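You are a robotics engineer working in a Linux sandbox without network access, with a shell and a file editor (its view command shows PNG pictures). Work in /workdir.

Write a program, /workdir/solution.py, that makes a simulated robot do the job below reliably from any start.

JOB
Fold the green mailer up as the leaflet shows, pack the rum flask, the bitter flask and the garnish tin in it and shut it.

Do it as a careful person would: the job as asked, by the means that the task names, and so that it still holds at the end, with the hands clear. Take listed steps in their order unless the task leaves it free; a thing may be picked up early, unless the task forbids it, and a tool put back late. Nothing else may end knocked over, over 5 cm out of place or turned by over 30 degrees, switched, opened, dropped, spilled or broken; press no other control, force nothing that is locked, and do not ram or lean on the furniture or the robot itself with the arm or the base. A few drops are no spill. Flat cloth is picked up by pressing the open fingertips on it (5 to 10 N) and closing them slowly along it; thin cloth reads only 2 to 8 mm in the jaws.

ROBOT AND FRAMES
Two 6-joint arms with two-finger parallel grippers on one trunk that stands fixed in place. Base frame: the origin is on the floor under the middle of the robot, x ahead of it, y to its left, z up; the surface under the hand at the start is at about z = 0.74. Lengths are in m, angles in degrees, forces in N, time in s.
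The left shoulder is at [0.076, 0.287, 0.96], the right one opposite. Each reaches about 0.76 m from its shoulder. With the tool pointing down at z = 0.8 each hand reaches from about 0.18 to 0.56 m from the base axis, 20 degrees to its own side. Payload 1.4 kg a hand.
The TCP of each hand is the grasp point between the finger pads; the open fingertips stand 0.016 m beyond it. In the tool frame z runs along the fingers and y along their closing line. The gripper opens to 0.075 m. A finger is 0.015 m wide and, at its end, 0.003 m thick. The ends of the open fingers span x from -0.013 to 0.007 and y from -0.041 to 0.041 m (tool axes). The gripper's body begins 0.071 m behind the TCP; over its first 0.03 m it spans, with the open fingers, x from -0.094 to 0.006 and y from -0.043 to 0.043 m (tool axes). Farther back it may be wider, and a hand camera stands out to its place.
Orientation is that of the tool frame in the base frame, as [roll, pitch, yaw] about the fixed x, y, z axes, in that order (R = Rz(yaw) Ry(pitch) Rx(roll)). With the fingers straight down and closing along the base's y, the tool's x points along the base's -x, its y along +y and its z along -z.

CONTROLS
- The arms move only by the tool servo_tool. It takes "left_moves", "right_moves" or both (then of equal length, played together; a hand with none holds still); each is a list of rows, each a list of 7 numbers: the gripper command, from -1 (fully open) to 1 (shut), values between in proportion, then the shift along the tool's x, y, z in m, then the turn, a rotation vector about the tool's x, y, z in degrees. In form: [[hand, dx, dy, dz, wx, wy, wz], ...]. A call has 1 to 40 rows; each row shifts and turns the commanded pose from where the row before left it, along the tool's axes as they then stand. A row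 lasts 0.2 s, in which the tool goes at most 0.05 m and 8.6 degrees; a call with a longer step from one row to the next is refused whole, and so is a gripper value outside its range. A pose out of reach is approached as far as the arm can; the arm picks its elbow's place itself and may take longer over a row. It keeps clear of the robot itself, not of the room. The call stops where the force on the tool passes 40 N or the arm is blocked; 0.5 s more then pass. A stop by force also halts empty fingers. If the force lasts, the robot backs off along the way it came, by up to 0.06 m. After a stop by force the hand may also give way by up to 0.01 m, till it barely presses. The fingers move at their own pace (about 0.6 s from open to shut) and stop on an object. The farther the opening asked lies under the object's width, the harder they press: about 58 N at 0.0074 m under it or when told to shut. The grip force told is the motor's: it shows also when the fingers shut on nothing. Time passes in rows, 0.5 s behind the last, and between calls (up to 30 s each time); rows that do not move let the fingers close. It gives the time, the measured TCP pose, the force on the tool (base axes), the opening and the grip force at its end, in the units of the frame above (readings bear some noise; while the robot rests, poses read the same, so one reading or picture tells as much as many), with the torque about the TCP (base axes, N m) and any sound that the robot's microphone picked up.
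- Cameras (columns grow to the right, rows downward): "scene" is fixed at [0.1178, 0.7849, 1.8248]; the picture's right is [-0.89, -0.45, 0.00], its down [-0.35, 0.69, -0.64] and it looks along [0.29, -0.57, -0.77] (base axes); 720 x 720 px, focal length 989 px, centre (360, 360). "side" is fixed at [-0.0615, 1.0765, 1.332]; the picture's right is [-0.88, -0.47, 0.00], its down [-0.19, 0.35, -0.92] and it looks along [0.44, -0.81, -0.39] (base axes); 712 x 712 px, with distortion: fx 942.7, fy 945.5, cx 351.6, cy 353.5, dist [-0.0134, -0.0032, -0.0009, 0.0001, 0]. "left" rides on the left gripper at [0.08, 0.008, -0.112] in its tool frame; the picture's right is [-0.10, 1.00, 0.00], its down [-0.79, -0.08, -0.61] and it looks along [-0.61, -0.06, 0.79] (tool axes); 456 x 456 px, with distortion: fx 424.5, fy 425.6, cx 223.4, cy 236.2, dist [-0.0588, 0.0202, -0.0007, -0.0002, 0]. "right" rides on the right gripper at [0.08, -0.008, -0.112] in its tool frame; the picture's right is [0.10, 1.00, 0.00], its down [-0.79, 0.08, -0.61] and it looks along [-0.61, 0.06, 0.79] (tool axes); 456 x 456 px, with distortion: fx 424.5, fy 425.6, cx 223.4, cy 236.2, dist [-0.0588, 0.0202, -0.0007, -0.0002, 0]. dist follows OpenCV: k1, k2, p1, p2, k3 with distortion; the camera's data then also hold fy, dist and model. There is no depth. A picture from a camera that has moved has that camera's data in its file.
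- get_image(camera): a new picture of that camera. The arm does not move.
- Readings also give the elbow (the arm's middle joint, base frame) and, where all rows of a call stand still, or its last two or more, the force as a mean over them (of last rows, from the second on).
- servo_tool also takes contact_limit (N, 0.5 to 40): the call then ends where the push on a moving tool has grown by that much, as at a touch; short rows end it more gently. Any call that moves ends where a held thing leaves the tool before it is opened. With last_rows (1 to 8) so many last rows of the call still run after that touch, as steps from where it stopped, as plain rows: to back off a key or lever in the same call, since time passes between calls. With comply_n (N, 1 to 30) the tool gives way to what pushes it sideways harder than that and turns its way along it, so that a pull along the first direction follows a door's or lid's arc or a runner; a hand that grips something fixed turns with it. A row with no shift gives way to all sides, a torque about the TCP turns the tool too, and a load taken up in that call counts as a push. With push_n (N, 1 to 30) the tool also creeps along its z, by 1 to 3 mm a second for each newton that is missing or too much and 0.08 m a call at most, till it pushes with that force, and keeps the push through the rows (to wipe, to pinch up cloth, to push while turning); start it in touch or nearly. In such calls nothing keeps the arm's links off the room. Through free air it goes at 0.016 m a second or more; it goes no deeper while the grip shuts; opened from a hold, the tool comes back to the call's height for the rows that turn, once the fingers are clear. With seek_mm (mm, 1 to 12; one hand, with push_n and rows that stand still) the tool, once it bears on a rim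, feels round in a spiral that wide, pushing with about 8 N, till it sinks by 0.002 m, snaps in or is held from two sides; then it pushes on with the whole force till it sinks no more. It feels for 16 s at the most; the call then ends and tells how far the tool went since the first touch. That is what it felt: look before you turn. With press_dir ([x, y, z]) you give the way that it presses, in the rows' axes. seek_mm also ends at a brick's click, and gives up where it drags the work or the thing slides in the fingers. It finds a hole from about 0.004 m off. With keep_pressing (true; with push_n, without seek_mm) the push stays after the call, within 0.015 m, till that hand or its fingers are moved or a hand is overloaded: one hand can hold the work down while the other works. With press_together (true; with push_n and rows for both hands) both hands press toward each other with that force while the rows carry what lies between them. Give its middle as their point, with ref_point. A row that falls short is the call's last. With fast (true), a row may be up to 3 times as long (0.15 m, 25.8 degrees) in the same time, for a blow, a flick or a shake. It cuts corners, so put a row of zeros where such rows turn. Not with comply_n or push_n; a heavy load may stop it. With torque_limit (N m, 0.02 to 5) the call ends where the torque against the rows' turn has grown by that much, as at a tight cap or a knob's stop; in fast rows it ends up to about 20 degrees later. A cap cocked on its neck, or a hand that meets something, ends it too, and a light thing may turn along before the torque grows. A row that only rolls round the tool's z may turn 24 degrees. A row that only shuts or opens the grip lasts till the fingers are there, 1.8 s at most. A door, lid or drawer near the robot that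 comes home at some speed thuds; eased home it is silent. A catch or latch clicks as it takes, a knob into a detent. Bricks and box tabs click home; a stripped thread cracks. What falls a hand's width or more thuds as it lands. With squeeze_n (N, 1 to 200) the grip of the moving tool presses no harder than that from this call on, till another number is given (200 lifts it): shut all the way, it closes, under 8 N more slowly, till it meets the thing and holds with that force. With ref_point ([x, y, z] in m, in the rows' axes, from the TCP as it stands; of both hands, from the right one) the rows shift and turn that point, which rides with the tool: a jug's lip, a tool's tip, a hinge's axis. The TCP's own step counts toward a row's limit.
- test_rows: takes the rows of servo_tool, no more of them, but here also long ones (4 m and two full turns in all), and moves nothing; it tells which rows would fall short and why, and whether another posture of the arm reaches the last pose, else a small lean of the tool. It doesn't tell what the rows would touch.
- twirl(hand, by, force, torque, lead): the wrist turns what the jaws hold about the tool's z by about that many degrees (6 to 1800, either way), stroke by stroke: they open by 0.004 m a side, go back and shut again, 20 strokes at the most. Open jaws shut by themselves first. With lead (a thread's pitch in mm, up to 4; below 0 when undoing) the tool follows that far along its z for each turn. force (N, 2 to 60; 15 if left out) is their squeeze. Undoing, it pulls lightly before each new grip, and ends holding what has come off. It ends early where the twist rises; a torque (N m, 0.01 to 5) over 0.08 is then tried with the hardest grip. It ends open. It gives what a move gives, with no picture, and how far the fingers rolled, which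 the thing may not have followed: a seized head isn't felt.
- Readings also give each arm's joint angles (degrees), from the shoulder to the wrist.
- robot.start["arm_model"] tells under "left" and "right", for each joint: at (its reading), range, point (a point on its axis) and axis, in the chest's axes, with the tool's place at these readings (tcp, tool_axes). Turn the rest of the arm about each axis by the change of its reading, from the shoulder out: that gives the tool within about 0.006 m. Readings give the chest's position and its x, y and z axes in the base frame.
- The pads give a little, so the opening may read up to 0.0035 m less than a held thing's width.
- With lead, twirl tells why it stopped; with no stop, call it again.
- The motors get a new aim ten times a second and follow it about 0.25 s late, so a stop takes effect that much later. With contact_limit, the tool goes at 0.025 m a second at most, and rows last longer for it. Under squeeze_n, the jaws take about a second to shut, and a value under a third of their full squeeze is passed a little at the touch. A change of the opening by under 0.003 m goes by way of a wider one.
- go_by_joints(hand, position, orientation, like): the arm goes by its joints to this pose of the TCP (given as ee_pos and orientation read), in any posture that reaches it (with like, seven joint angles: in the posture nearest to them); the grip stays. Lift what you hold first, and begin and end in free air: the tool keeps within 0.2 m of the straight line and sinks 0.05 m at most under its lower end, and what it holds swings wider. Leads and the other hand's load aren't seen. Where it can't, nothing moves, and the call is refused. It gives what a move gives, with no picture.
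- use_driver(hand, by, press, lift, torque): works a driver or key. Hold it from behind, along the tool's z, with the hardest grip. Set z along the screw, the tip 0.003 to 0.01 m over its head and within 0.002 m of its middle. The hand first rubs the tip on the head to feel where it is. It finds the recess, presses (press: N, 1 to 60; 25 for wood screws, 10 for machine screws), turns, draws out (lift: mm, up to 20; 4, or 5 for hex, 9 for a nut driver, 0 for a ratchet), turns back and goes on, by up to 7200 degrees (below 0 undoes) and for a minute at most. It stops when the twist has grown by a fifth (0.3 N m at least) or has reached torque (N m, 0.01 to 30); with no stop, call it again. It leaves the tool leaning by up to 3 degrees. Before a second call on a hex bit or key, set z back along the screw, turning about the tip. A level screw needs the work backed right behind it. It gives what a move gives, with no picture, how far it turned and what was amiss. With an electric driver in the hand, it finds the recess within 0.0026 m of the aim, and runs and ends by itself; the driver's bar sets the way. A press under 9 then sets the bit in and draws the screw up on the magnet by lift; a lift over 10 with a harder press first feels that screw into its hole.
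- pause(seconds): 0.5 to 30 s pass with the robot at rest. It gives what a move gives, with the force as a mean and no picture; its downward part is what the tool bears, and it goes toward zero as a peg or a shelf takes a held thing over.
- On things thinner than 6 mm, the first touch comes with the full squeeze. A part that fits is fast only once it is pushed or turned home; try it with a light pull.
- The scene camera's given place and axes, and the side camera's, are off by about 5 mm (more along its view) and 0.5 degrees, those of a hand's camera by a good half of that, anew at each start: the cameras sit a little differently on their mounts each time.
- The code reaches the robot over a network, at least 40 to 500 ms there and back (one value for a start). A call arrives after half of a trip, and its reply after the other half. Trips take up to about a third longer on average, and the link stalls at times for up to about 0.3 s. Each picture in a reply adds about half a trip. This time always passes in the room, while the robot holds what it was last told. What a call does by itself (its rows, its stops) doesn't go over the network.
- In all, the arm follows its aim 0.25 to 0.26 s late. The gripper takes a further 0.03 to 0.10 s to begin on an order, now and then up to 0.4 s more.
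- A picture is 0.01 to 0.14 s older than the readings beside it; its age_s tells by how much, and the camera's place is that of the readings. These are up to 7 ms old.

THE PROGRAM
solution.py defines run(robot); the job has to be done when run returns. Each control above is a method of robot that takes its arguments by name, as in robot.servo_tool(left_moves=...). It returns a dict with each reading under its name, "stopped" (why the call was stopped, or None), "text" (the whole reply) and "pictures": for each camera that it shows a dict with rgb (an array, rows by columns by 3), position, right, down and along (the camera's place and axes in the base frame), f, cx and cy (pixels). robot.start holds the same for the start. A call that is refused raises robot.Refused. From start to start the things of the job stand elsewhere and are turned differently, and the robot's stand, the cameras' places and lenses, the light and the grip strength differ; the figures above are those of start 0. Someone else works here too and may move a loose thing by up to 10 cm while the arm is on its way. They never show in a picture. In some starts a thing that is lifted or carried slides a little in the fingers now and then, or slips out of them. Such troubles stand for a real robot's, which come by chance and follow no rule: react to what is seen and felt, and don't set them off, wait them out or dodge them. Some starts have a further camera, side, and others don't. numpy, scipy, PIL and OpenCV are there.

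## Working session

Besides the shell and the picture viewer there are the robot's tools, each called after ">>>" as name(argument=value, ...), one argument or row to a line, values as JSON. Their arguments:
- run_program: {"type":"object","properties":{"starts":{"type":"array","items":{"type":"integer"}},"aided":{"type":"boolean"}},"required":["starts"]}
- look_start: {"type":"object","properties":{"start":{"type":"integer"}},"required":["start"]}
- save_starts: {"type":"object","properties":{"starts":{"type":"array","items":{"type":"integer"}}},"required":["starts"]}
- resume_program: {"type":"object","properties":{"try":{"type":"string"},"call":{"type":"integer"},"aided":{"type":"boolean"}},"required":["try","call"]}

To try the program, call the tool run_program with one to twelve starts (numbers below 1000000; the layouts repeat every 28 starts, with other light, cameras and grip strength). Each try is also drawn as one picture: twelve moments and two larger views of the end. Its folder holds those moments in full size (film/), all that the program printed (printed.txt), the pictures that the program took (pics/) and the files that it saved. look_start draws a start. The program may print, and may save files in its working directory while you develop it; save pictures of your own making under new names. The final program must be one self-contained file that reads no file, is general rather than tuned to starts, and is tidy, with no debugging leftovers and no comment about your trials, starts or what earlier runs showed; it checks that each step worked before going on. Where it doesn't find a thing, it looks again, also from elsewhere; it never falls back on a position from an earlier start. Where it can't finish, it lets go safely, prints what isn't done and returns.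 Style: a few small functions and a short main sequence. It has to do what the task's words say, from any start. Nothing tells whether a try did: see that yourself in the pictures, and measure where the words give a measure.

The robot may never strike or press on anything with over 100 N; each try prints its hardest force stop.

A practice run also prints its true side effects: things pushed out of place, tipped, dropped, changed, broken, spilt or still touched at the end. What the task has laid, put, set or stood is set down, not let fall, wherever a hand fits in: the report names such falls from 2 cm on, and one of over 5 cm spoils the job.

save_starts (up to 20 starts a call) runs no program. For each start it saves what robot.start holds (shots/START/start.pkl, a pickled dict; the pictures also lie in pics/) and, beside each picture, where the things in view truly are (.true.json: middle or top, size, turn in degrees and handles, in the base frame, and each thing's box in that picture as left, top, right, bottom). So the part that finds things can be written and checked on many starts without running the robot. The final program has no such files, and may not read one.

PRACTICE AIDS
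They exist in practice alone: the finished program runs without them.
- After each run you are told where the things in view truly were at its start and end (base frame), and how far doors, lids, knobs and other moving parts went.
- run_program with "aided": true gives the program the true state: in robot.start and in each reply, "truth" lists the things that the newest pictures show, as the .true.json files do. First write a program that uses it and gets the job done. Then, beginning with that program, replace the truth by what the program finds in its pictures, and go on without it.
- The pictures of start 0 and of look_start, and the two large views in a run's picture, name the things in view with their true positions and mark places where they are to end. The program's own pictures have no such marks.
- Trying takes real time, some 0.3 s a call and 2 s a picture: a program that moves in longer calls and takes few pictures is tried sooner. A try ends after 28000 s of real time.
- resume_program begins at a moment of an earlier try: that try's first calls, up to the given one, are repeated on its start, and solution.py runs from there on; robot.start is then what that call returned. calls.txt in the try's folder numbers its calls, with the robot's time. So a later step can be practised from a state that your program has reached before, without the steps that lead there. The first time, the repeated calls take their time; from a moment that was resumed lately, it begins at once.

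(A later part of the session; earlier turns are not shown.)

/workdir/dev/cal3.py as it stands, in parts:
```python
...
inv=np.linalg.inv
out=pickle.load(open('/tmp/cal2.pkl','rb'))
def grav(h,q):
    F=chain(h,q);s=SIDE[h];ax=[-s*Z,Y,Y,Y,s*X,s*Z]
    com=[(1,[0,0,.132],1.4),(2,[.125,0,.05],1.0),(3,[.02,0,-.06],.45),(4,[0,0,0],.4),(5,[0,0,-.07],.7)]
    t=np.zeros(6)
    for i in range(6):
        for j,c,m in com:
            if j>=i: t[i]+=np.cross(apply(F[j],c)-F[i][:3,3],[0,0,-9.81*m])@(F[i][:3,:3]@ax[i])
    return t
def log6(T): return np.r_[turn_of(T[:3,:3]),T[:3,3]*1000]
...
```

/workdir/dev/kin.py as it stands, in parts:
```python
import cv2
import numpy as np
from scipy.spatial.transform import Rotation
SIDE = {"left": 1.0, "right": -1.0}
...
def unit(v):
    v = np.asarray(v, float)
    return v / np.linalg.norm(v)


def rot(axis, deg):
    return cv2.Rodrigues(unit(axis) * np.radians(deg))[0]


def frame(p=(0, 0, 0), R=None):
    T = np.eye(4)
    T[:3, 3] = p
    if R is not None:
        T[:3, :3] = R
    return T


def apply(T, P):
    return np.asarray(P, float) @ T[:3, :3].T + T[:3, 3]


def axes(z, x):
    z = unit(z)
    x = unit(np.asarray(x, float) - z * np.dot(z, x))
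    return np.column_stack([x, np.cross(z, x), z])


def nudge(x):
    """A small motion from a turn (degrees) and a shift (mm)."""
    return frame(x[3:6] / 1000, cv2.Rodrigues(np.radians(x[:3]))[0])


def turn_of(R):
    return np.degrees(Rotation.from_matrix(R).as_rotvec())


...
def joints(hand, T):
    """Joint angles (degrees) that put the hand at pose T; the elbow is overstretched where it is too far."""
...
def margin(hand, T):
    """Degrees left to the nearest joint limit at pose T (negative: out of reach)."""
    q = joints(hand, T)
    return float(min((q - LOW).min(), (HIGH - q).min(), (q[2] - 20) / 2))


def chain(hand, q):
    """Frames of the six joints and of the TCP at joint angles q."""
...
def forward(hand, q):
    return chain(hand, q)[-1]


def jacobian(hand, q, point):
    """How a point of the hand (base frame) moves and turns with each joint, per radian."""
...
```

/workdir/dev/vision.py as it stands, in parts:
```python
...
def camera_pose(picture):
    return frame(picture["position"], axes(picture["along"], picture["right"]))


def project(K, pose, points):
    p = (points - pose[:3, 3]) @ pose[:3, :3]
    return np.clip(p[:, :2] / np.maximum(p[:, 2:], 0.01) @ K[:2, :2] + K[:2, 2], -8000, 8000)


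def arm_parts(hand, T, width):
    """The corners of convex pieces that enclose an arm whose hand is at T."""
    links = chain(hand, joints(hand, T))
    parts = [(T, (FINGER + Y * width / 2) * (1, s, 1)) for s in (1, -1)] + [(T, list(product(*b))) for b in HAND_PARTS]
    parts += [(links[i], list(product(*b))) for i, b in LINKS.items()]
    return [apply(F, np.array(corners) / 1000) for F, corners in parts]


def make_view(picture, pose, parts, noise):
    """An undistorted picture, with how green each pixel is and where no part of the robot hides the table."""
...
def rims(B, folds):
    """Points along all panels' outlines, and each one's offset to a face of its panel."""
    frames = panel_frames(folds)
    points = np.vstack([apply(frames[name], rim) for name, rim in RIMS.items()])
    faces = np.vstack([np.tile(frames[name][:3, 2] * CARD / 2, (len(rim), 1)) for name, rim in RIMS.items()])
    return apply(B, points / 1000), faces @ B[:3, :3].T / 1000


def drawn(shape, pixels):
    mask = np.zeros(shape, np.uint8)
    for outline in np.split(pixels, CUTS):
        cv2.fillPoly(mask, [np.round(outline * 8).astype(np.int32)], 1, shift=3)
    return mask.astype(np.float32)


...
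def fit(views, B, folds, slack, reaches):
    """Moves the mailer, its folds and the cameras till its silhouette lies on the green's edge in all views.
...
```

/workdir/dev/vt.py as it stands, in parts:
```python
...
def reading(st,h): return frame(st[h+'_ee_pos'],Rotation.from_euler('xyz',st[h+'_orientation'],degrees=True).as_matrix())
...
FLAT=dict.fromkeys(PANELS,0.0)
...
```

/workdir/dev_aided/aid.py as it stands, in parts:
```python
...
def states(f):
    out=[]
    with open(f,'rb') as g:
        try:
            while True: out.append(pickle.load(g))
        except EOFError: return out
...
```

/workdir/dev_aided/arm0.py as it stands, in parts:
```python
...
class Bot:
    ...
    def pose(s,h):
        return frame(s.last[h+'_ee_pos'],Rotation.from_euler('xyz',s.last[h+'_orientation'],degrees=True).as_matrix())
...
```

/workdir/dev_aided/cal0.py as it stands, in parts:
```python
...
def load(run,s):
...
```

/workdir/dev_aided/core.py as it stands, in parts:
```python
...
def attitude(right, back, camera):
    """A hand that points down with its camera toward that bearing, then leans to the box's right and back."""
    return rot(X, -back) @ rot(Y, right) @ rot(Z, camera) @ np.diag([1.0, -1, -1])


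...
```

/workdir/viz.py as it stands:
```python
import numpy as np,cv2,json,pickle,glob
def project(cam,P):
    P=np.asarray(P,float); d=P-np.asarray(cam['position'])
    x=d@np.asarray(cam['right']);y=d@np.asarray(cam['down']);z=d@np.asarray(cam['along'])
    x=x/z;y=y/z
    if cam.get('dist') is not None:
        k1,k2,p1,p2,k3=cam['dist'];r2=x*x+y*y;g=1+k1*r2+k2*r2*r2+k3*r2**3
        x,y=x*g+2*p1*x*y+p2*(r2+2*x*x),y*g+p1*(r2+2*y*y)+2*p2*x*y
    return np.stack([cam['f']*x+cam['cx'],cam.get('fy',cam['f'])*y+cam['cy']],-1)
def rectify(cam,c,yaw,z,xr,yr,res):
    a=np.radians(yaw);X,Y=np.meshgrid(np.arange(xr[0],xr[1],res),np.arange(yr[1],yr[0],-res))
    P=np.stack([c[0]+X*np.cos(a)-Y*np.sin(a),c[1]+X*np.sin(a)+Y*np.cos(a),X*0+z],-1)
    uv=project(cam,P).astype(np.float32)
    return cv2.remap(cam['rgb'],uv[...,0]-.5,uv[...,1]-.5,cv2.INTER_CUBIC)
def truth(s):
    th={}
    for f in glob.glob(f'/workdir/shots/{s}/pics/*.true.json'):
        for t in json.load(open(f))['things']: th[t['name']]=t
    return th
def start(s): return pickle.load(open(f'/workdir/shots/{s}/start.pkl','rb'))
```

```bash
cd /workdir; cat runs/005_start0/printed.txt | head -20; python3 - <<'E'
import sys;sys.path[:0]=['/workdir/dev']
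from vt import *
for s in (26,0):
    L=pickle.load(open(f'/workdir/runs/005_start{s}/log.pkl','rb'))
    print(viz.truth(s)['green mailer'])
    for e in L[::8]:
        print(e['cam'],e.keys(),[ (t['name'],t['centre'],t.get('yaw')) for t in (e.get('truth') or e['state'].get('truth',[])) if t['name']=='green mailer'])
E
python3 dev/cal1.py | head -5
```

```text
STOP stopped in row 17 (right hand): the arm was blocked (forearm on something outside); the commanded pose is now the measured one
clock: 36.3
left_ee_pos: [0.4836, 0.1489, 0.8749]
left_orientation: [-173.9, -12.6, 71.5]
left_wrist_force: [-3.3, 2.5, -2.1]
left_torque: [-0.15, -0.2, -0.02]
left_gripper_width: 0.075
left_finger_fo
clock: 38.3
left_ee_pos: [0.4735, 0.2889, 0.9431]
left_orientation: [-177.7, 4.9, 70.8]
left_wrist_force: [5.5, -0.6, 0.7]
left_torque: [0.05, 0.04, 0.04]
left_gripper_width: 0.075
left_finger_force: 
STOP stopped in row 22 (right hand): the arm was blocked; the commanded pose is now the measured one
{'name': 'green mailer', 'centre': [0.434, 0.072, 0.741], 'size': [0.196, 0.113, 0.003], 'yaw': -97.0, 'tilt': 0, 'foot_top_z': [0.74, 0.743], 'box': [157, 148, 368, 246]}
scene dict_keys(['cam', 'pic', 'state', 'truth']) [('green mailer', [0.434, 0.072, 0.741], -97.0)]
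left dict_keys(['cam', 'pic', 'state', 'truth']) [('green mailer', [0.434, 0.072, 0.741], -97.0)]
left dict_keys(['cam', 'pic', 'state', 'truth']) [('green mailer', [0.434, 0.072, 0.741], -97.0)]
right dict_keys(['cam', 'pic', 'state', 'truth']) [('green mailer', [0.434, 0.072, 0.741], -97.0)]
right dict_keys(['cam', 'pic', 'state', 'truth']) [('green mailer', [0.434, 0.072, 0.741], -97.0)]
right dict_keys(['cam', 'pic', 'state', 'truth']) [('green mailer', [0.434, 0.072, 0.741], -97.0)]
{'name': 'green mailer', 'centre': [0.439, 0.19, 0.741], 'size': [0.196, 0.113, 0.003], 'yaw': -125.0, 'tilt': 0, 'foot_top_z': [0.74, 0.743], 'box': [189, 141, 348, 290]}
scene dict_keys(['cam', 'pic', 'state', 'truth']) [('green mailer', [0.439, 0.19, 0.741], -125.0)]
left dict_keys(['cam', 'pic', 'state', 'truth']) [('green mailer', [0.439, 0.19, 0.741], -125.0)]
left dict_keys(['cam', 'pic', 'state', 'truth']) [('green mailer', [0.439, 0.19, 0.741], -125.0)]
right dict_keys(['cam', 'pic', 'state', 'truth']) [('green mailer', [0.439, 0.19, 0.741], -125.0)]
right dict_keys(['cam', 'pic', 'state', 'truth']) [('green mailer', [0.439, 0.19, 0.741], -125.0)]
right dict_keys(['cam', 'pic', 'state', 'truth']) [('green mailer', [0.439, 0.19, 0.741], -125.0)]
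off
  26 left rms deg [0.26 0.31 0.15] mm [1.02 1.   1.55] off [ 0.38  0.37 -0.29  0.16  1.23 -0.99] mnt [-0.09  0.13 -0.12] [ 1.21  4.65 -1.08] g [0. 0. 0. 0. 0. 0.] 
  26 right rms deg [0.28 0.34 0.18] mm [1.13 0.8  1.2 ] off [-0.63  1.1  -1.71  2.22 -0.14 -0.96] mnt [ 0.09 -0.04 -0.41] [ 0.7  -4.21  7.24] g [0. 0. 0. 0. 0. 0.] 
  0 left rms deg [0.34 0.39 0.25] mm [2.88 2.49 4.16] off [-0.72  0.67 -0.24  4.89 -0.19 -0.47] mnt [-0.19 -0.33  0.45] [-2.05 -1.51  4.57] g [0. 0. 0. 0. 0. 0.] 
  0 right rms deg [0.36 0.24 0.2 ] mm [1.46 0.93 1.22] off [ 0.51 -0.27  0.94 -2.93 -0.25 -0.5 ] mnt [ 0.05 -0.33 -0.03] [-0.98  2.25  0.2 ] g [0. 0. 0. 0. 0. 0.] 
```

```bash
cd /workdir; python3 - <<'E'
import sys;sys.path[:0]=['/workdir/dev']
from cal3 import *
L=pickle.load(open(f'/workdir/runs/005_start0/log.pkl','rb'))
for e in L[::4]:
    st=e['state'];print(e['cam'],st['chest position'],np.array(st['chest axes']).ravel(),st['right_ee_pos'],st['left_ee_pos'])
B,M,D=out[0]
for h in D:
    for d in D[h]:
        T=forward(h,d['q']);e=d['C']@inv(M[h]);print(h,d['q'].round(),(e[:3,3]-T[:3,3])*1000,turn_of(e[:3,:3]@T[:3,:3].T),np.sqrt(np.diag(inv(d['I']))))
E
```

```text
scene [-0.0002, 0.0, 0.96] [ 1.  0.  0.  0.  1. -0.  0.  0.  1.] [0.2658, -0.4823, 0.9805] [0.2663, 0.4822, 0.9824]
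left [-0.0001, 0.0, 0.96] [ 1.  0.  0.  0.  1. -0.  0.  0.  1.] [0.266, -0.4825, 0.9803] [0.3027, 0.1484, 0.9729]
left [-0.0001, 0.0, 0.96] [ 1.  0.  0.  0.  1. -0.  0.  0.  1.] [0.266, -0.4825, 0.9802] [0.3079, 0.1559, 1.0051]
left [-0.0001, 0.0, 0.96] [ 1.  0.  0.  0.  1. -0.  0.  0.  1.] [0.266, -0.4825, 0.9802] [0.4771, 0.185, 0.8654]
left [-0.0001, 0.0, 0.96] [ 1.  0.  0.  0.  1. -0.  0.  0.  1.] [0.266, -0.4825, 0.9802] [0.3613, 0.3445, 1.0053]
left [-0.0001, 0.0, 0.96] [ 1.  0.  0.  0.  1. -0.  0.  0.  1.] [0.2659, -0.4825, 0.9802] [0.3712, 0.1556, 0.8682]
right [-0.0001, -0.0001, 0.96] [1. 0. 0. 0. 1. 0. 0. 0. 1.] [0.3649, 0.0605, 0.9596] [0.25, 0.4974, 0.9798]
right [-0.0001, -0.0001, 0.96] [1. 0. 0. 0. 1. 0. 0. 0. 1.] [0.4672, 0.0626, 0.8492] [0.2502, 0.4974, 0.98]
right [-0.0001, -0.0001, 0.96] [1. 0. 0. 0. 1. 0. 0. 0. 1.] [0.3228, 0.0408, 0.9487] [0.25, 0.4976, 0.9801]
right [-0.0001, -0.0001, 0.96] [1. 0. 0. 0. 1. 0. 0. 0. 1.] [0.4372, 0.0298, 1.0018] [0.2501, 0.4975, 0.9801]
right [-0.0001, -0.0001, 0.96] [1. 0. 0. 0. 1. 0. 0. 0. 1.] [0.4095, 0.0636, 0.9469] [0.25, 0.4975, 0.9802]
right [-0.0001, -0.0001, 0.96] [1. 0. 0. 0. 1. 0. 0. 0. 1.] [0.3381, 0.1258, 0.9532] [0.25, 0.4975, 0.9803]
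left [-28.  21.  88.  81.  51.  23.] [10.24 -7.3   4.81] [-2.45  3.43 -0.53] [0.3  0.3  0.12 2.43 2.56 1.33]
left [ -9. -13. 118.  72.  52.  60.] [ 2.97 -3.22 -2.25] [-0.41  3.84 -0.55] [0.67 0.37 0.23 3.21 5.11 2.43]
left [16. 21. 86. 64. 90. 59.] [-1.82  6.73 -6.33] [ 1.59  4.49 -1.37] [0.54 0.49 0.18 3.76 3.84 0.91]
left [ 36.   4. 101.  68. 107.  42.] [ 1.4  10.2  -4.64] [ 3.83  4.41 -0.64] [0.23 0.33 0.16 2.93 1.96 1.02]
left [ 42.  27. 110.  49. 122.   8.] [ 5.33 16.67 -2.63] [ 3.81  3.35 -0.32] [0.44 0.59 0.41 3.26 1.92 2.73]
left [ 59.  36. 105.  65. 141. -45.] [ 9.67 17.9  -1.45] [ 5.41  2.27 -0.14] [0.7  0.48 0.24 3.63 4.18 2.7 ]
left [ 51.  12.  95.  80. 119. -34.] [ 0.56 14.83 -3.73] [ 4.13  2.74 -0.82] [0.44 0.58 0.11 4.44 3.49 1.24]
left [ 52.  17.  96.  63. 132. -81.] [ 4.01 13.65 -8.36] [ 5.3   3.35 -0.82] [0.6  0.3  0.11 2.24 4.45 1.8 ]
left [  31.   30.   84.   65.  117. -110.] [-8.36 11.87  0.45] [ 2.41  2.45 -1.36] [1.19 1.05 0.39 6.47 8.24 3.84]
left [   6.   33.   69.   81.   86. -104.] [-3.95  2.64  0.72] [ 0.33  4.52 -1.03] [0.58 0.45 0.36 3.75 4.66 2.71]
left [  -7.  -10.  109.   66.   79. -111.] [-5.46 -3.2  -6.17] [-0.52  4.61 -1.11] [0.49 0.29 0.19 2.51 4.36 2.71]
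left [  53.    4.  133.   26.  140. -109.] [  8.18  17.14 -12.68] [ 4.99  3.33 -1.  ] [0.66 0.38 0.18 2.84 4.55 2.01]
left [-27.  30. 112.  54.  45.  79.] [ 4.49 -4.66  9.18] [-2.6   0.75 -1.  ] [1.15 1.3  0.33 6.5  5.91 4.03]
left [ 33.  13. 105.  56. 106. 103.] [ 2.15 15.89 -6.28] [ 2.99  4.54 -0.64] [0.32 0.37 0.21 2.82 2.27 1.27]
left [ 44.  10. 108.  59. 103. 112.] [ 3.22 19.93 -7.94] [ 4.17  3.73 -0.83] [0.32 0.29 0.33 2.14 2.4  1.97]
right [18. 38. 77. 60. 42. 59.] [-4.11  0.07 -2.36] [ 1.05 -2.14 -0.52] [0.27 0.17 0.16 1.26 1.94 0.9 ]
right [35. 36. 73. 57. 57. 65.] [-2.52  1.87 -0.88] [ 1.29 -1.78 -0.44] [0.23 0.19 0.16 1.54 1.75 0.91]
right [54. 44. 56. 69. 88. 33.] [-0.2   5.94 -1.46] [ 1.77 -1.33 -0.67] [0.15 0.23 0.17 1.66 1.21 0.58]
right [52. 51. 39. 79. 79. 14.] [0.67 4.61 4.47] [ 0.99 -0.92 -0.13] [0.54 0.36 0.37 3.01 4.49 2.99]
right [37. 39. 57. 78. 65.  5.] [ 0.91  4.36 -2.58] [ 1.29 -1.98 -0.78] [0.15 0.21 0.23 1.95 1.39 0.75]
right [ 42.  63.  38.  60.  85. -16.] [4.88 6.83 1.71] [ 1.05 -1.15 -1.1 ] [0.37 0.64 0.26 4.58 2.63 2.78]
right [ 68.  34.  66.  73. 113.  15.] [-2.98  9.1  -1.18] [ 2.01 -0.61 -0.55] [0.13 0.14 0.1  1.17 1.09 0.71]
right [35. 22. 85. 56. 78. -2.] [1.54 4.27 0.13] [ 1.34 -2.02 -0.86] [0.12 0.13 0.12 1.16 0.97 0.58]
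right [42. 27. 84. 58. 71.  9.] [ 0.34  5.92 -1.34] [ 1.46 -1.87 -0.64] [0.12 0.16 0.16 1.2  0.92 0.6 ]
right [ 60.  23.  86.  49. 102. -33.] [-3.33  9.82  1.22] [ 1.99 -1.23 -0.56] [0.28 0.29 0.16 2.29 2.14 1.25]
right [ 64.  29.  83.  45. 107. -41.] [-2.9  10.15  2.79] [ 1.85 -1.02 -0.58] [0.23 0.32 0.14 2.44 1.62 1.19]
right [ 63.  37.  84.  34. 106. -50.] [-1.96  9.49  3.34] [ 1.88 -0.78 -0.42] [0.22 0.32 0.17 2.18 1.29 1.2 ]
right [ 48.  36.  56.  68.  94. -81.] [-3.39  9.15  2.23] [ 1.69 -1.75 -0.89] [0.25 0.26 0.13 2.24 2.07 0.83]
right [ 58.  32.  67.  67. 101. -85.] [-4.2   8.51 -0.93] [ 2.6  -0.83 -0.55] [0.77 0.33 0.27 2.53 5.51 0.96]
right [ 34.  31.  76.  46.  78. -87.] [-1.84  5.44  5.93] [ 1.35 -2.11 -1.08] [0.15 0.24 0.12 1.87 1.34 0.97]
right [ 35.  41.  69.  56.  70. -98.] [-1.63  6.39  2.62] [ 1.53 -2.2  -1.1 ] [0.3  0.24 0.16 1.48 2.09 1.24]
right [  52.   24.   92.   36.   93. -110.] [-5.3   7.55  2.26] [ 2.44 -1.17 -0.53] [0.42 0.44 0.13 3.06 2.89 0.73]
right [ 36.  34. 102.  20.  58.  93.] [-4.24  1.38  0.62] [ 1.54 -1.75 -0.35] [0.31 0.19 0.13 1.15 1.68 0.66]
right [ 15.  22. 113.   9.  42. 109.] [-7.06 -0.76  1.82] [ 1.1  -2.35 -0.74] [0.3  0.4  0.22 2.83 2.1  1.42]
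right [ 49.  22.  96.  28.  82. 110.] [-4.78  3.09  3.66] [ 1.73 -1.32 -0.48] [0.22 0.31 0.11 2.39 1.76 0.74]
```

```bash
cd /workdir; cat > dev/cal4.py <<'E'
from cal3 import *
AX=np.eye(3)
def fk(h,q,geo):
    s = SIDE[h]
    steps = [((0.06, 0.3 * s, 0.96), Z, -s * q[0]), ((0.02, 0, 0), Y, q[1]), ((0, 0, 0.264), Y, q[2] - 90),
             ((0.245, 0, 0.06), Y, q[3] - 90), ((0, 0, -0.074), X, s * (q[4] - 90)), ((0, 0, 0), Z, s * q[5])]
    T=np.eye(4)
    for (p,a,deg),g in zip(steps,geo): T=T@frame(p)@(nudge(g) if g.any() else np.eye(4))@frame(R=rot(a,deg))
    return T@frame((-0.044, 0, -0.1663), np.diag([-1.0, 1, -1]))
def solve(s,h,free,sq=np.array([.1,.1,.1,.2,.2,.2])):
    B,M,D=out[s];S=[]
    for d in D[h]:
        C=d['C'];J=jacobian(h,d['q'],C[:3,3])*np.pi/180;J=np.vstack([C[:3,:3].T@J[3:]*180/np.pi,C[:3,:3].T@J[:3]*1000])
        I=d['I']-np.diag([3**-2]*3+[10**-2]*3)*.9
        cov=inv(I)*.25+J@np.diag(np.square(sq))@J.T;S.append((d,np.linalg.cholesky(inv(cov)).T,grav(h,d['q'])))
    def res(x):
        W=B@nudge(np.r_[0,0,x[2],x[0],x[1],0])@inv(B);r=[];geo=np.zeros((6,6));gain=np.zeros(6);gr=np.zeros(6)
        for k,v in zip(free,x[15:]):
            if k[0]=='gain': gain[k[1]]=v
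            elif k[0]=='grav': gr[k[1]]=v
            else: geo[k]=v
        for d,L,g in S: r.append(L@log6(inv(W@d['C'])@fk(h,d['q']+x[3:9]+gain*(d['q']-[0,30,90,40,90,0])/60+gr*g,geo)@M[h]@nudge(x[9:15])))
        return np.r_[np.ravel(r),x/np.r_[.4,.4,.3,[3]*6,[.3]*3,[3]*3,[(3 if isinstance(k[0],str) or k[1]<3 else 15) for k in free]]]
    o=least_squares(res,np.zeros(15+len(free)),loss='soft_l1');return o.cost,o.x
for s in out:
    for h in SIDE:
        c,x=solve(s,h,[]);print(s,h,round(c,1),x)
        R=[(solve(s,h,[k]),k) for k in [(0,i) for i in(0,1,3,4,5)]+[(1,0),(1,4),(2,0),(2,2),(2,5),(3,0),(3,2),(3,3),(4,2),(4,5),(4,3),(5,1),(5,4)]+[(n,i) for n in('gain','grav') for i in range(6)]]
        for (c,x),k in sorted(R,key=lambda r:r[0][0])[:4]: print('    ',k,round(c,1),x[3:9],x[15:])
E
time python3 dev/cal4.py
```

```text
26 left 37.2 [ 0.01 -0.01  0.04  0.21  0.39 -0.52  0.29  0.99 -1.05 -0.19  0.19  0.1   1.76  4.45 -1.6 ]
     (0, 1) 29.4 [ 0.17  1.   -0.51  0.26  0.71 -0.88] [-0.7]
     ('gain', 4) 35.3 [ 0.19  0.43 -0.52  0.26  0.96 -1.06] [0.41]
     ('grav', 3) 35.4 [ 0.21  0.35 -0.54  0.19  1.   -1.06] [0.48]
     ('grav', 4) 35.4 [ 0.19  0.43 -0.52  0.26  0.96 -1.06] [-0.87]
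26 right 41.4 [ 0.64 -0.24  0.57 -0.53  1.14 -1.41  1.81 -0.02 -1.3   0.21 -0.11 -0.09 -0.29 -2.34  5.54]
     (0, 1) 32.2 [-0.64  1.54 -0.94  1.55 -0.4  -1.04] [-0.87]
     (0, 0) 34.3 [-0.65  0.53 -1.09  1.67 -0.48 -1.07] [-0.68]
     (0, 4) 35.2 [-0.95  0.55 -0.09  1.13  0.   -1.21] [5.79]
     (5, 4) 35.5 [-0.89  0.98 -1.02  1.62  0.02 -1.47] [3.09]
0 left 96.5 [  0.28 -12.23   1.7   -1.67   0.75  -1.49   5.83  -0.22  -0.77  -0.19   0.06   0.12  -3.08  -3.55   7.67]
     (0, 3) 55.4 [-0.41  0.01  0.19  4.93 -0.24 -0.84] [17.54]
     (0, 1) 81.3 [-1.65  1.77 -1.11  5.4  -0.51 -0.79] [-1.21]
     (4, 3) 88.8 [-1.42 -0.7  -0.62  6.42 -0.25 -0.57] [10.95]
     (4, 5) 88.9 [-1.38  1.55 -1.66  5.16 -0.21 -0.81] [8.68]
0 right 45.3 [-4.61  0.07  1.14  0.42 -0.47  0.74 -2.63 -0.15 -0.04  0.14 -0.16 -0.07 -2.2   0.84  2.42]
     (0, 3) 30.4 [-0.34 -0.16  0.15 -2.4  -0.15 -0.03] [-10.53]
     (0, 4) 34.1 [ 0.85 -0.21  0.26 -2.44 -0.15 -0.03] [-7.67]
     ('gain', 0) 38.8 [-0.24 -1.11  1.35 -2.59 -0.17 -0.03] [0.81]
     (0, 5) 40.1 [ 0.42 -1.14  0.89 -2.13 -0.18 -0.06] [-6.82]
real	5m48.512s
user	5m44.998s
sys	0m0.271s
```

```bash
cd /workdir; cat > dev/cal5.py <<'E'
from cal3 import *
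def solve(s,model,sq=np.array([.1,.1,.1,.2,.2,.2]),pick=None):
    B,M,D=out[s];S=[]
    for h in D:
        for d in D[h]:
            C=d['C'];J=jacobian(h,d['q'],C[:3,3])*np.pi/180;J=np.vstack([C[:3,:3].T@J[3:]*180/np.pi,C[:3,:3].T@J[:3]*1000])
            I=d['I']-np.diag([3**-2]*3+[10**-2]*3)*.9
            cov=inv(I)*.25+J@np.diag(np.square(sq))@J.T;S.append((h,d,np.linalg.cholesky(inv(cov)).T,grav(h,d['q']),np.linalg.slogdet(cov)[1],J,cov))
    sig=np.r_[1.5,1.5,3,10,10,5,np.tile([3]*6+[.3]*3+[3]*3,2),[1]*4][:34 if 'grav' in model else 30]
    O=frame((0,0,.96))
    def res(x,raw=False):
        W=O@nudge(x[:6])@inv(O);r=[]
        for h,d,L,g,_,J,cov in S:
            y=x[6:30].reshape(2,-1)[int(h=='right')];q=d['q']+y[:6]
            if 'grav' in model: q=q+np.r_[0,x[30:34],0]*g
            e=log6(inv(d['C'])@W@forward(h,q)@M[h]@nudge(y[6:12]))
            r.append(np.square(sq)*(J.T@inv(cov)@e) if raw else L@e)
        if raw: return np.array(r)
        return np.r_[np.ravel(r),x/sig]
    o=least_squares(res,np.zeros(len(sig)),method='lm',max_nfev=250);x=o.x
    print(s,model,'nll %.1f'%(o.cost+sum(e[4] for e in S)/2),'chi2/n %.2f'%np.mean(o.fun[:-len(sig)]**2),'chest',x[:6],'+-',np.sqrt(np.diag(inv(o.jac.T@o.jac)))[:6],'joint res',res(x,True).std(0),x[30:])
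    for y in x[6:30].reshape(2,-1): print('     off',y[:6],'mnt',y[6:12])
for s in out:
    for m in('off','grav'): solve(s,m)
E
time timeout 200 python3 dev/cal5.py
```

```text
26 off nll -74.8 chi2/n 0.55 chest [-0.28 -0.91  0.12  1.31  1.96  0.65] +- [0.08 0.1  0.11 0.67 0.51 0.99] joint res [0.06 0.06 0.03 0.12 0.11 0.1 ] []
     off [ 0.6   1.39 -0.65  0.31  0.81 -0.82] mnt [-0.26  0.13  0.06  1.85  4.38 -0.98]
     off [-0.72  1.07  0.38  0.53 -0.57 -0.69] mnt [ 0.22 -0.03 -0.03 -0.05 -1.9   5.26]
26 grav nll -86.4 chi2/n 0.45 chest [-0.27 -1.08  0.12  2.33  2.19  0.67] +- [0.08 0.12 0.12 0.78 0.52 1.07] joint res [0.06 0.05 0.03 0.09 0.09 0.09] [0.03 0.06 0.49 0.86]
     off [ 0.72  1.1  -0.85  0.21  0.79 -0.68] mnt [-0.2   0.1   0.03  1.94  4.19 -0.68]
     off [-0.68  0.67  0.32  0.3  -0.7  -0.64] mnt [ 0.25 -0.03 -0.03 -0.09 -2.13  5.3 ]
0 off nll -37.4 chi2/n 0.86 chest [ 0.38 -0.75 -2.88  3.72  7.19 -3.23] +- [0.08 0.1  0.11 0.69 0.61 1.1 ] joint res [0.07 0.05 0.03 0.13 0.16 0.14] []
     off [-2.7   0.52  0.37  4.73 -0.63 -0.66] mnt [-0.16  0.02  0.11 -2.93 -0.83  4.05]
     off [ 2.18  0.05  0.46 -2.1  -0.33  0.05] mnt [ 0.11 -0.12 -0.03 -2.5   1.71  1.37]
0 grav nll -50.9 chi2/n 0.72 chest [ 0.48 -1.07 -2.98  4.66  7.13 -3.49] +- [0.09 0.13 0.11 0.75 0.62 1.23] joint res [0.06 0.05 0.03 0.11 0.13 0.12] [0.06 0.03 0.57 1.26]
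     off [-2.75  0.12  0.64  4.45 -0.69 -0.62] mnt [-0.07  0.01  0.09 -2.93 -0.62  3.59]
     off [ 2.28 -0.43  0.3  -2.31 -0.58  0.1 ] mnt [ 0.21 -0.14 -0.04 -2.64  1.43  1.77]
real	0m20.474s
user	0m19.772s
sys	0m0.281s
```

```bash
cd /workdir; cat >> dev/kin.py <<'E'


def flex(hand, q):
    """Degrees by which the hand's weight bends each joint beyond its reading."""
    return jacobian(hand, q, apply(chain(hand, q)[5], (0, 0, -0.038)))[2] * [0, -1.0, -0.8, -7.7, -13.4, 0]


def gap(A, B):
    """The turn (degrees) and shift (mm) from frame A to frame B, in A's axes."""
    D = inv(A) @ B
    return np.r_[turn_of(D[:3, :3]), D[:3, 3] * 1000]
E
sed -i 's/^import numpy as np$/import numpy as np\nfrom numpy.linalg import inv, norm/' dev/kin.py
python3 - <<'E'
s=open('/workdir/dev/kin.py').read()
s=s.replace("np.degrees(Rotation.from_matrix(R).as_rotvec())","np.degrees(cv2.Rodrigues(np.ascontiguousarray(R))[0].ravel())")
open('/workdir/dev/kin.py','w').write(s)
E
cat > dev/des.py <<'E'
from vt import *
import itertools
np.set_printoptions(precision=2,suppress=True,linewidth=220)
st0=viz.start(0);M={h:inv(reading(st0,h))@camera_pose(st0['pictures'][h]) for h in SIDE}
def viewpoint(h,target,angles,height):
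    away=target[:2]-(0.06,0.3*SIDE[h]);R=rot(Z,np.degrees(np.arctan2(-away[0],away[1])))@attitude(*angles);sight=R@unit([-.5,0,.87])
    eye=target+sight*(TABLE+height-(R@[-.08,0,.112])[2]-target[2])/sight[2]
    for back in np.arange(0,.2,.02):
        T=frame(eye+R@[-.08,0,.112]-back*unit([*away,0]),R)
        if margin(h,T)>6 and T[0,3]<.55: return T if min(T[0,3],apply(T,(.1,0,-.12))[0])>.17 else None
def synth(h,T,B,folds,noise,w=75):
    p=dict(st0['pictures'][h]);C=T@M[h];v=make_view(p,C,arm_parts(h,T,w),noise);P,F=rims(B,folds)
    return v._replace(green=drawn(v.green.shape,project(v.K,C,P+np.sign(((C[:3,3]-P)*F).sum(1,keepdims=True))*F)))
O=frame((0,0,.96));SIG=np.r_[15,15,3,1,1,5,np.tile([3]*6+[.3]*3+[3]*3,2)]
def pred(h,q,B,x,tip=False):
    y=x[6:].reshape(2,-1)[int(h=='right')];T=inv(B@nudge(np.r_[0,0,x[2],x[0],x[1],0]))@O@nudge(np.r_[x[3:5],0,0,0,x[5]])@inv(O)@forward(h,q+y[:6])
    return T@frame(TIP) if tip else T@M[h]@nudge(y[6:])
def jac(h,q,B,tip=False):
    T=pred(h,q,B,np.zeros(30),tip);return np.array([gap(T,pred(h,q,B,d*.05,tip))/.05 for d in np.eye(30)]).T
def info(h,T,B):
    v=synth(h,T,B,FLAT,(9,30));f=fit([v],B,FLAT,{'place':.01,'yaw':.01},(3,));q=joints(h,T);C=T@M[h]
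    J=jacobian(h,q,C[:3,3])*np.pi/180;J=np.vstack([C[:3,:3].T@J[3:]*180/np.pi,C[:3,:3].T@J[:3]*1000])
    cov=inv(f.information)*.25+J@np.diag(np.square([.08,.07,.05,.15,.15,.15]))@J.T;H=jac(h,q,B);return H.T@inv(cov)@H,f.count
def blank(s): m=viz.truth(s)['green mailer'];return frame([*m['centre'][:2],.74],rot(Z,m['yaw']))
if __name__=='__main__':
    from aid import states
    import glob
    W=[]
    for r in (47,52,57):
        for k,v in states(glob.glob('/workdir/runs/%03d_*/state.pkl'%r)[0])[::7]:
            W+=[(h,joints(h,v['spot'][h].pose)) for h in SIDE if v['spot'][h].pose[2,3]<.88]
    print(len(W));Bw=frame((.39,.2,.74))
    cand=[(a,z) for a in itertools.product((-45,-20,0,20,45),(-35,-10,15,35),(-190,-140,-90,-40,10)) for z in (.07,.2)]
    cand=[(a,z) for a,z in cand if (attitude(*a)@unit([-.5,0,.87]))[2]<-.6];print(len(cand))
    R={}
    for s in (26,0,13,23,8,2):
        B=blank(s);c=apply(B,(0,.05,0));Q=np.zeros((30,30))
        for h,q in W[::2]:
            J=jac(h,q,B,True)[3:];J[:,:3]=0;Q+=J.T@J/len(W[::2])
        R[s]=Q,[[(info(h,T,B) if T is not None else (np.zeros((30,30)),0)) for h in SIDE for T in[viewpoint(h,c,a,z)]] for a,z in cand]
    pickle.dump((cand,R),open('/tmp/des.pkl','wb'))
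E
time timeout 550 python3 dev/des.py
```

```text
36
130
real	0m44.651s
user	0m43.341s
sys	0m5.787s
```

```bash
cd /workdir; cat > dev/des2.py <<'E'
from des import *
cand,R=pickle.load(open('/tmp/des.pkl','rb'))
def err(ks): return np.array([np.sqrt(np.trace(Q@inv(np.diag(SIG**-2.)+sum(I[k][j][0] for k in ks for j in(0,1) if I[k][j][1]>60)))) for Q,I in R.values()])
ks=[]
for n in range(12):
    ks.append(min(range(len(cand)),key=lambda k:err(ks+[k]).mean() if k not in ks else 1e9))
    for it in range(2):
        for i in range(len(ks)): ks[i]=min(range(len(cand)),key=lambda k:err(ks[:i]+[k]+ks[i+1:]).mean() if k==ks[i] or k not in ks else 1e9)
    print(n+1,err(ks))
    if n+1 in(8,10):
        for k in ks: print('   ',cand[k],[[I[k][j][1] for j in(0,1)] for Q,I in R.values()])
E
time timeout 550 python3 dev/des2.py
```

```text
1 [11.6  11.27 11.43 11.39 12.41 11.9 ]
2 [5.78 5.61 6.16 5.5  5.56 5.65]
3 [2.74 4.5  4.58 4.08 2.57 2.61]
4 [2.22 2.75 3.44 2.64 2.03 2.06]
5 [1.95 2.21 2.87 2.14 1.94 1.81]
6 [1.79 2.01 2.4  1.83 1.78 1.71]
7 [1.56 1.75 2.31 1.73 1.51 1.47]
8 [1.52 1.64 1.95 1.63 1.51 1.42]
    ((-20, -35, 10), 0.2) [[181, 129], [131, 189], [152, 83], [159, 128], [147, 163], [152, 189]]
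    ((20, 15, 10), 0.07) [[109, 74], [81, 0], [107, 0], [105, 0], [93, 127], [114, 109]]
    ((20, -35, -190), 0.2) [[73, 149], [189, 95], [97, 179], [118, 148], [119, 125], [142, 98]]
    ((-45, -35, 10), 0.2) [[167, 134], [175, 162], [148, 270], [180, 244], [160, 175], [159, 179]]
    ((20, -10, -90), 0.2) [[178, 217], [202, 240], [199, 185], [172, 223], [0, 209], [189, 201]]
    ((45, -35, -190), 0.2) [[162, 122], [202, 121], [137, 271], [183, 237], [139, 132], [169, 120]]
    ((-20, 15, -190), 0.07) [[87, 103], [107, 0], [93, 0], [80, 0], [106, 83], [125, 90]]
    ((0, -35, -190), 0.2) [[0, 191], [0, 204], [0, 231], [0, 186], [0, 0], [0, 235]]
9 [1.44 1.55 1.81 1.56 1.39 1.35]
10 [1.38 1.47 1.68 1.5  1.35 1.25]
    ((-20, -35, 10), 0.2) [[181, 129], [131, 189], [152, 83], [159, 128], [147, 163], [152, 189]]
    ((20, 15, 10), 0.07) [[109, 74], [81, 0], [107, 0], [105, 0], [93, 127], [114, 109]]
    ((20, -35, -190), 0.2) [[73, 149], [189, 95], [97, 179], [118, 148], [119, 125], [142, 98]]
    ((-45, -35, 10), 0.2) [[167, 134], [175, 162], [148, 270], [180, 244], [160, 175], [159, 179]]
    ((20, -10, -90), 0.2) [[178, 217], [202, 240], [199, 185], [172, 223], [0, 209], [189, 201]]
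    ((45, -35, -190), 0.2) [[162, 122], [202, 121], [137, 271], [183, 237], [139, 132], [169, 120]]
    ((-20, 15, -190), 0.07) [[87, 103], [107, 0], [93, 0], [80, 0], [106, 83], [125, 90]]
    ((0, -35, -190), 0.2) [[0, 191], [0, 204], [0, 231], [0, 186], [0, 0], [0, 235]]
    ((-20, -10, -140), 0.2) [[254, 0], [263, 0], [253, 0], [254, 0], [278, 0], [267, 0]]
    ((45, 15, -90), 0.07) [[113, 0], [141, 0], [97, 0], [110, 0], [0, 104], [150, 0]]
11 [1.33 1.29 1.6  1.42 1.33 1.24]
12 [1.3  1.21 1.55 1.35 1.3  1.2 ]
real	0m15.793s
user	0m15.462s
sys	0m0.219s
```

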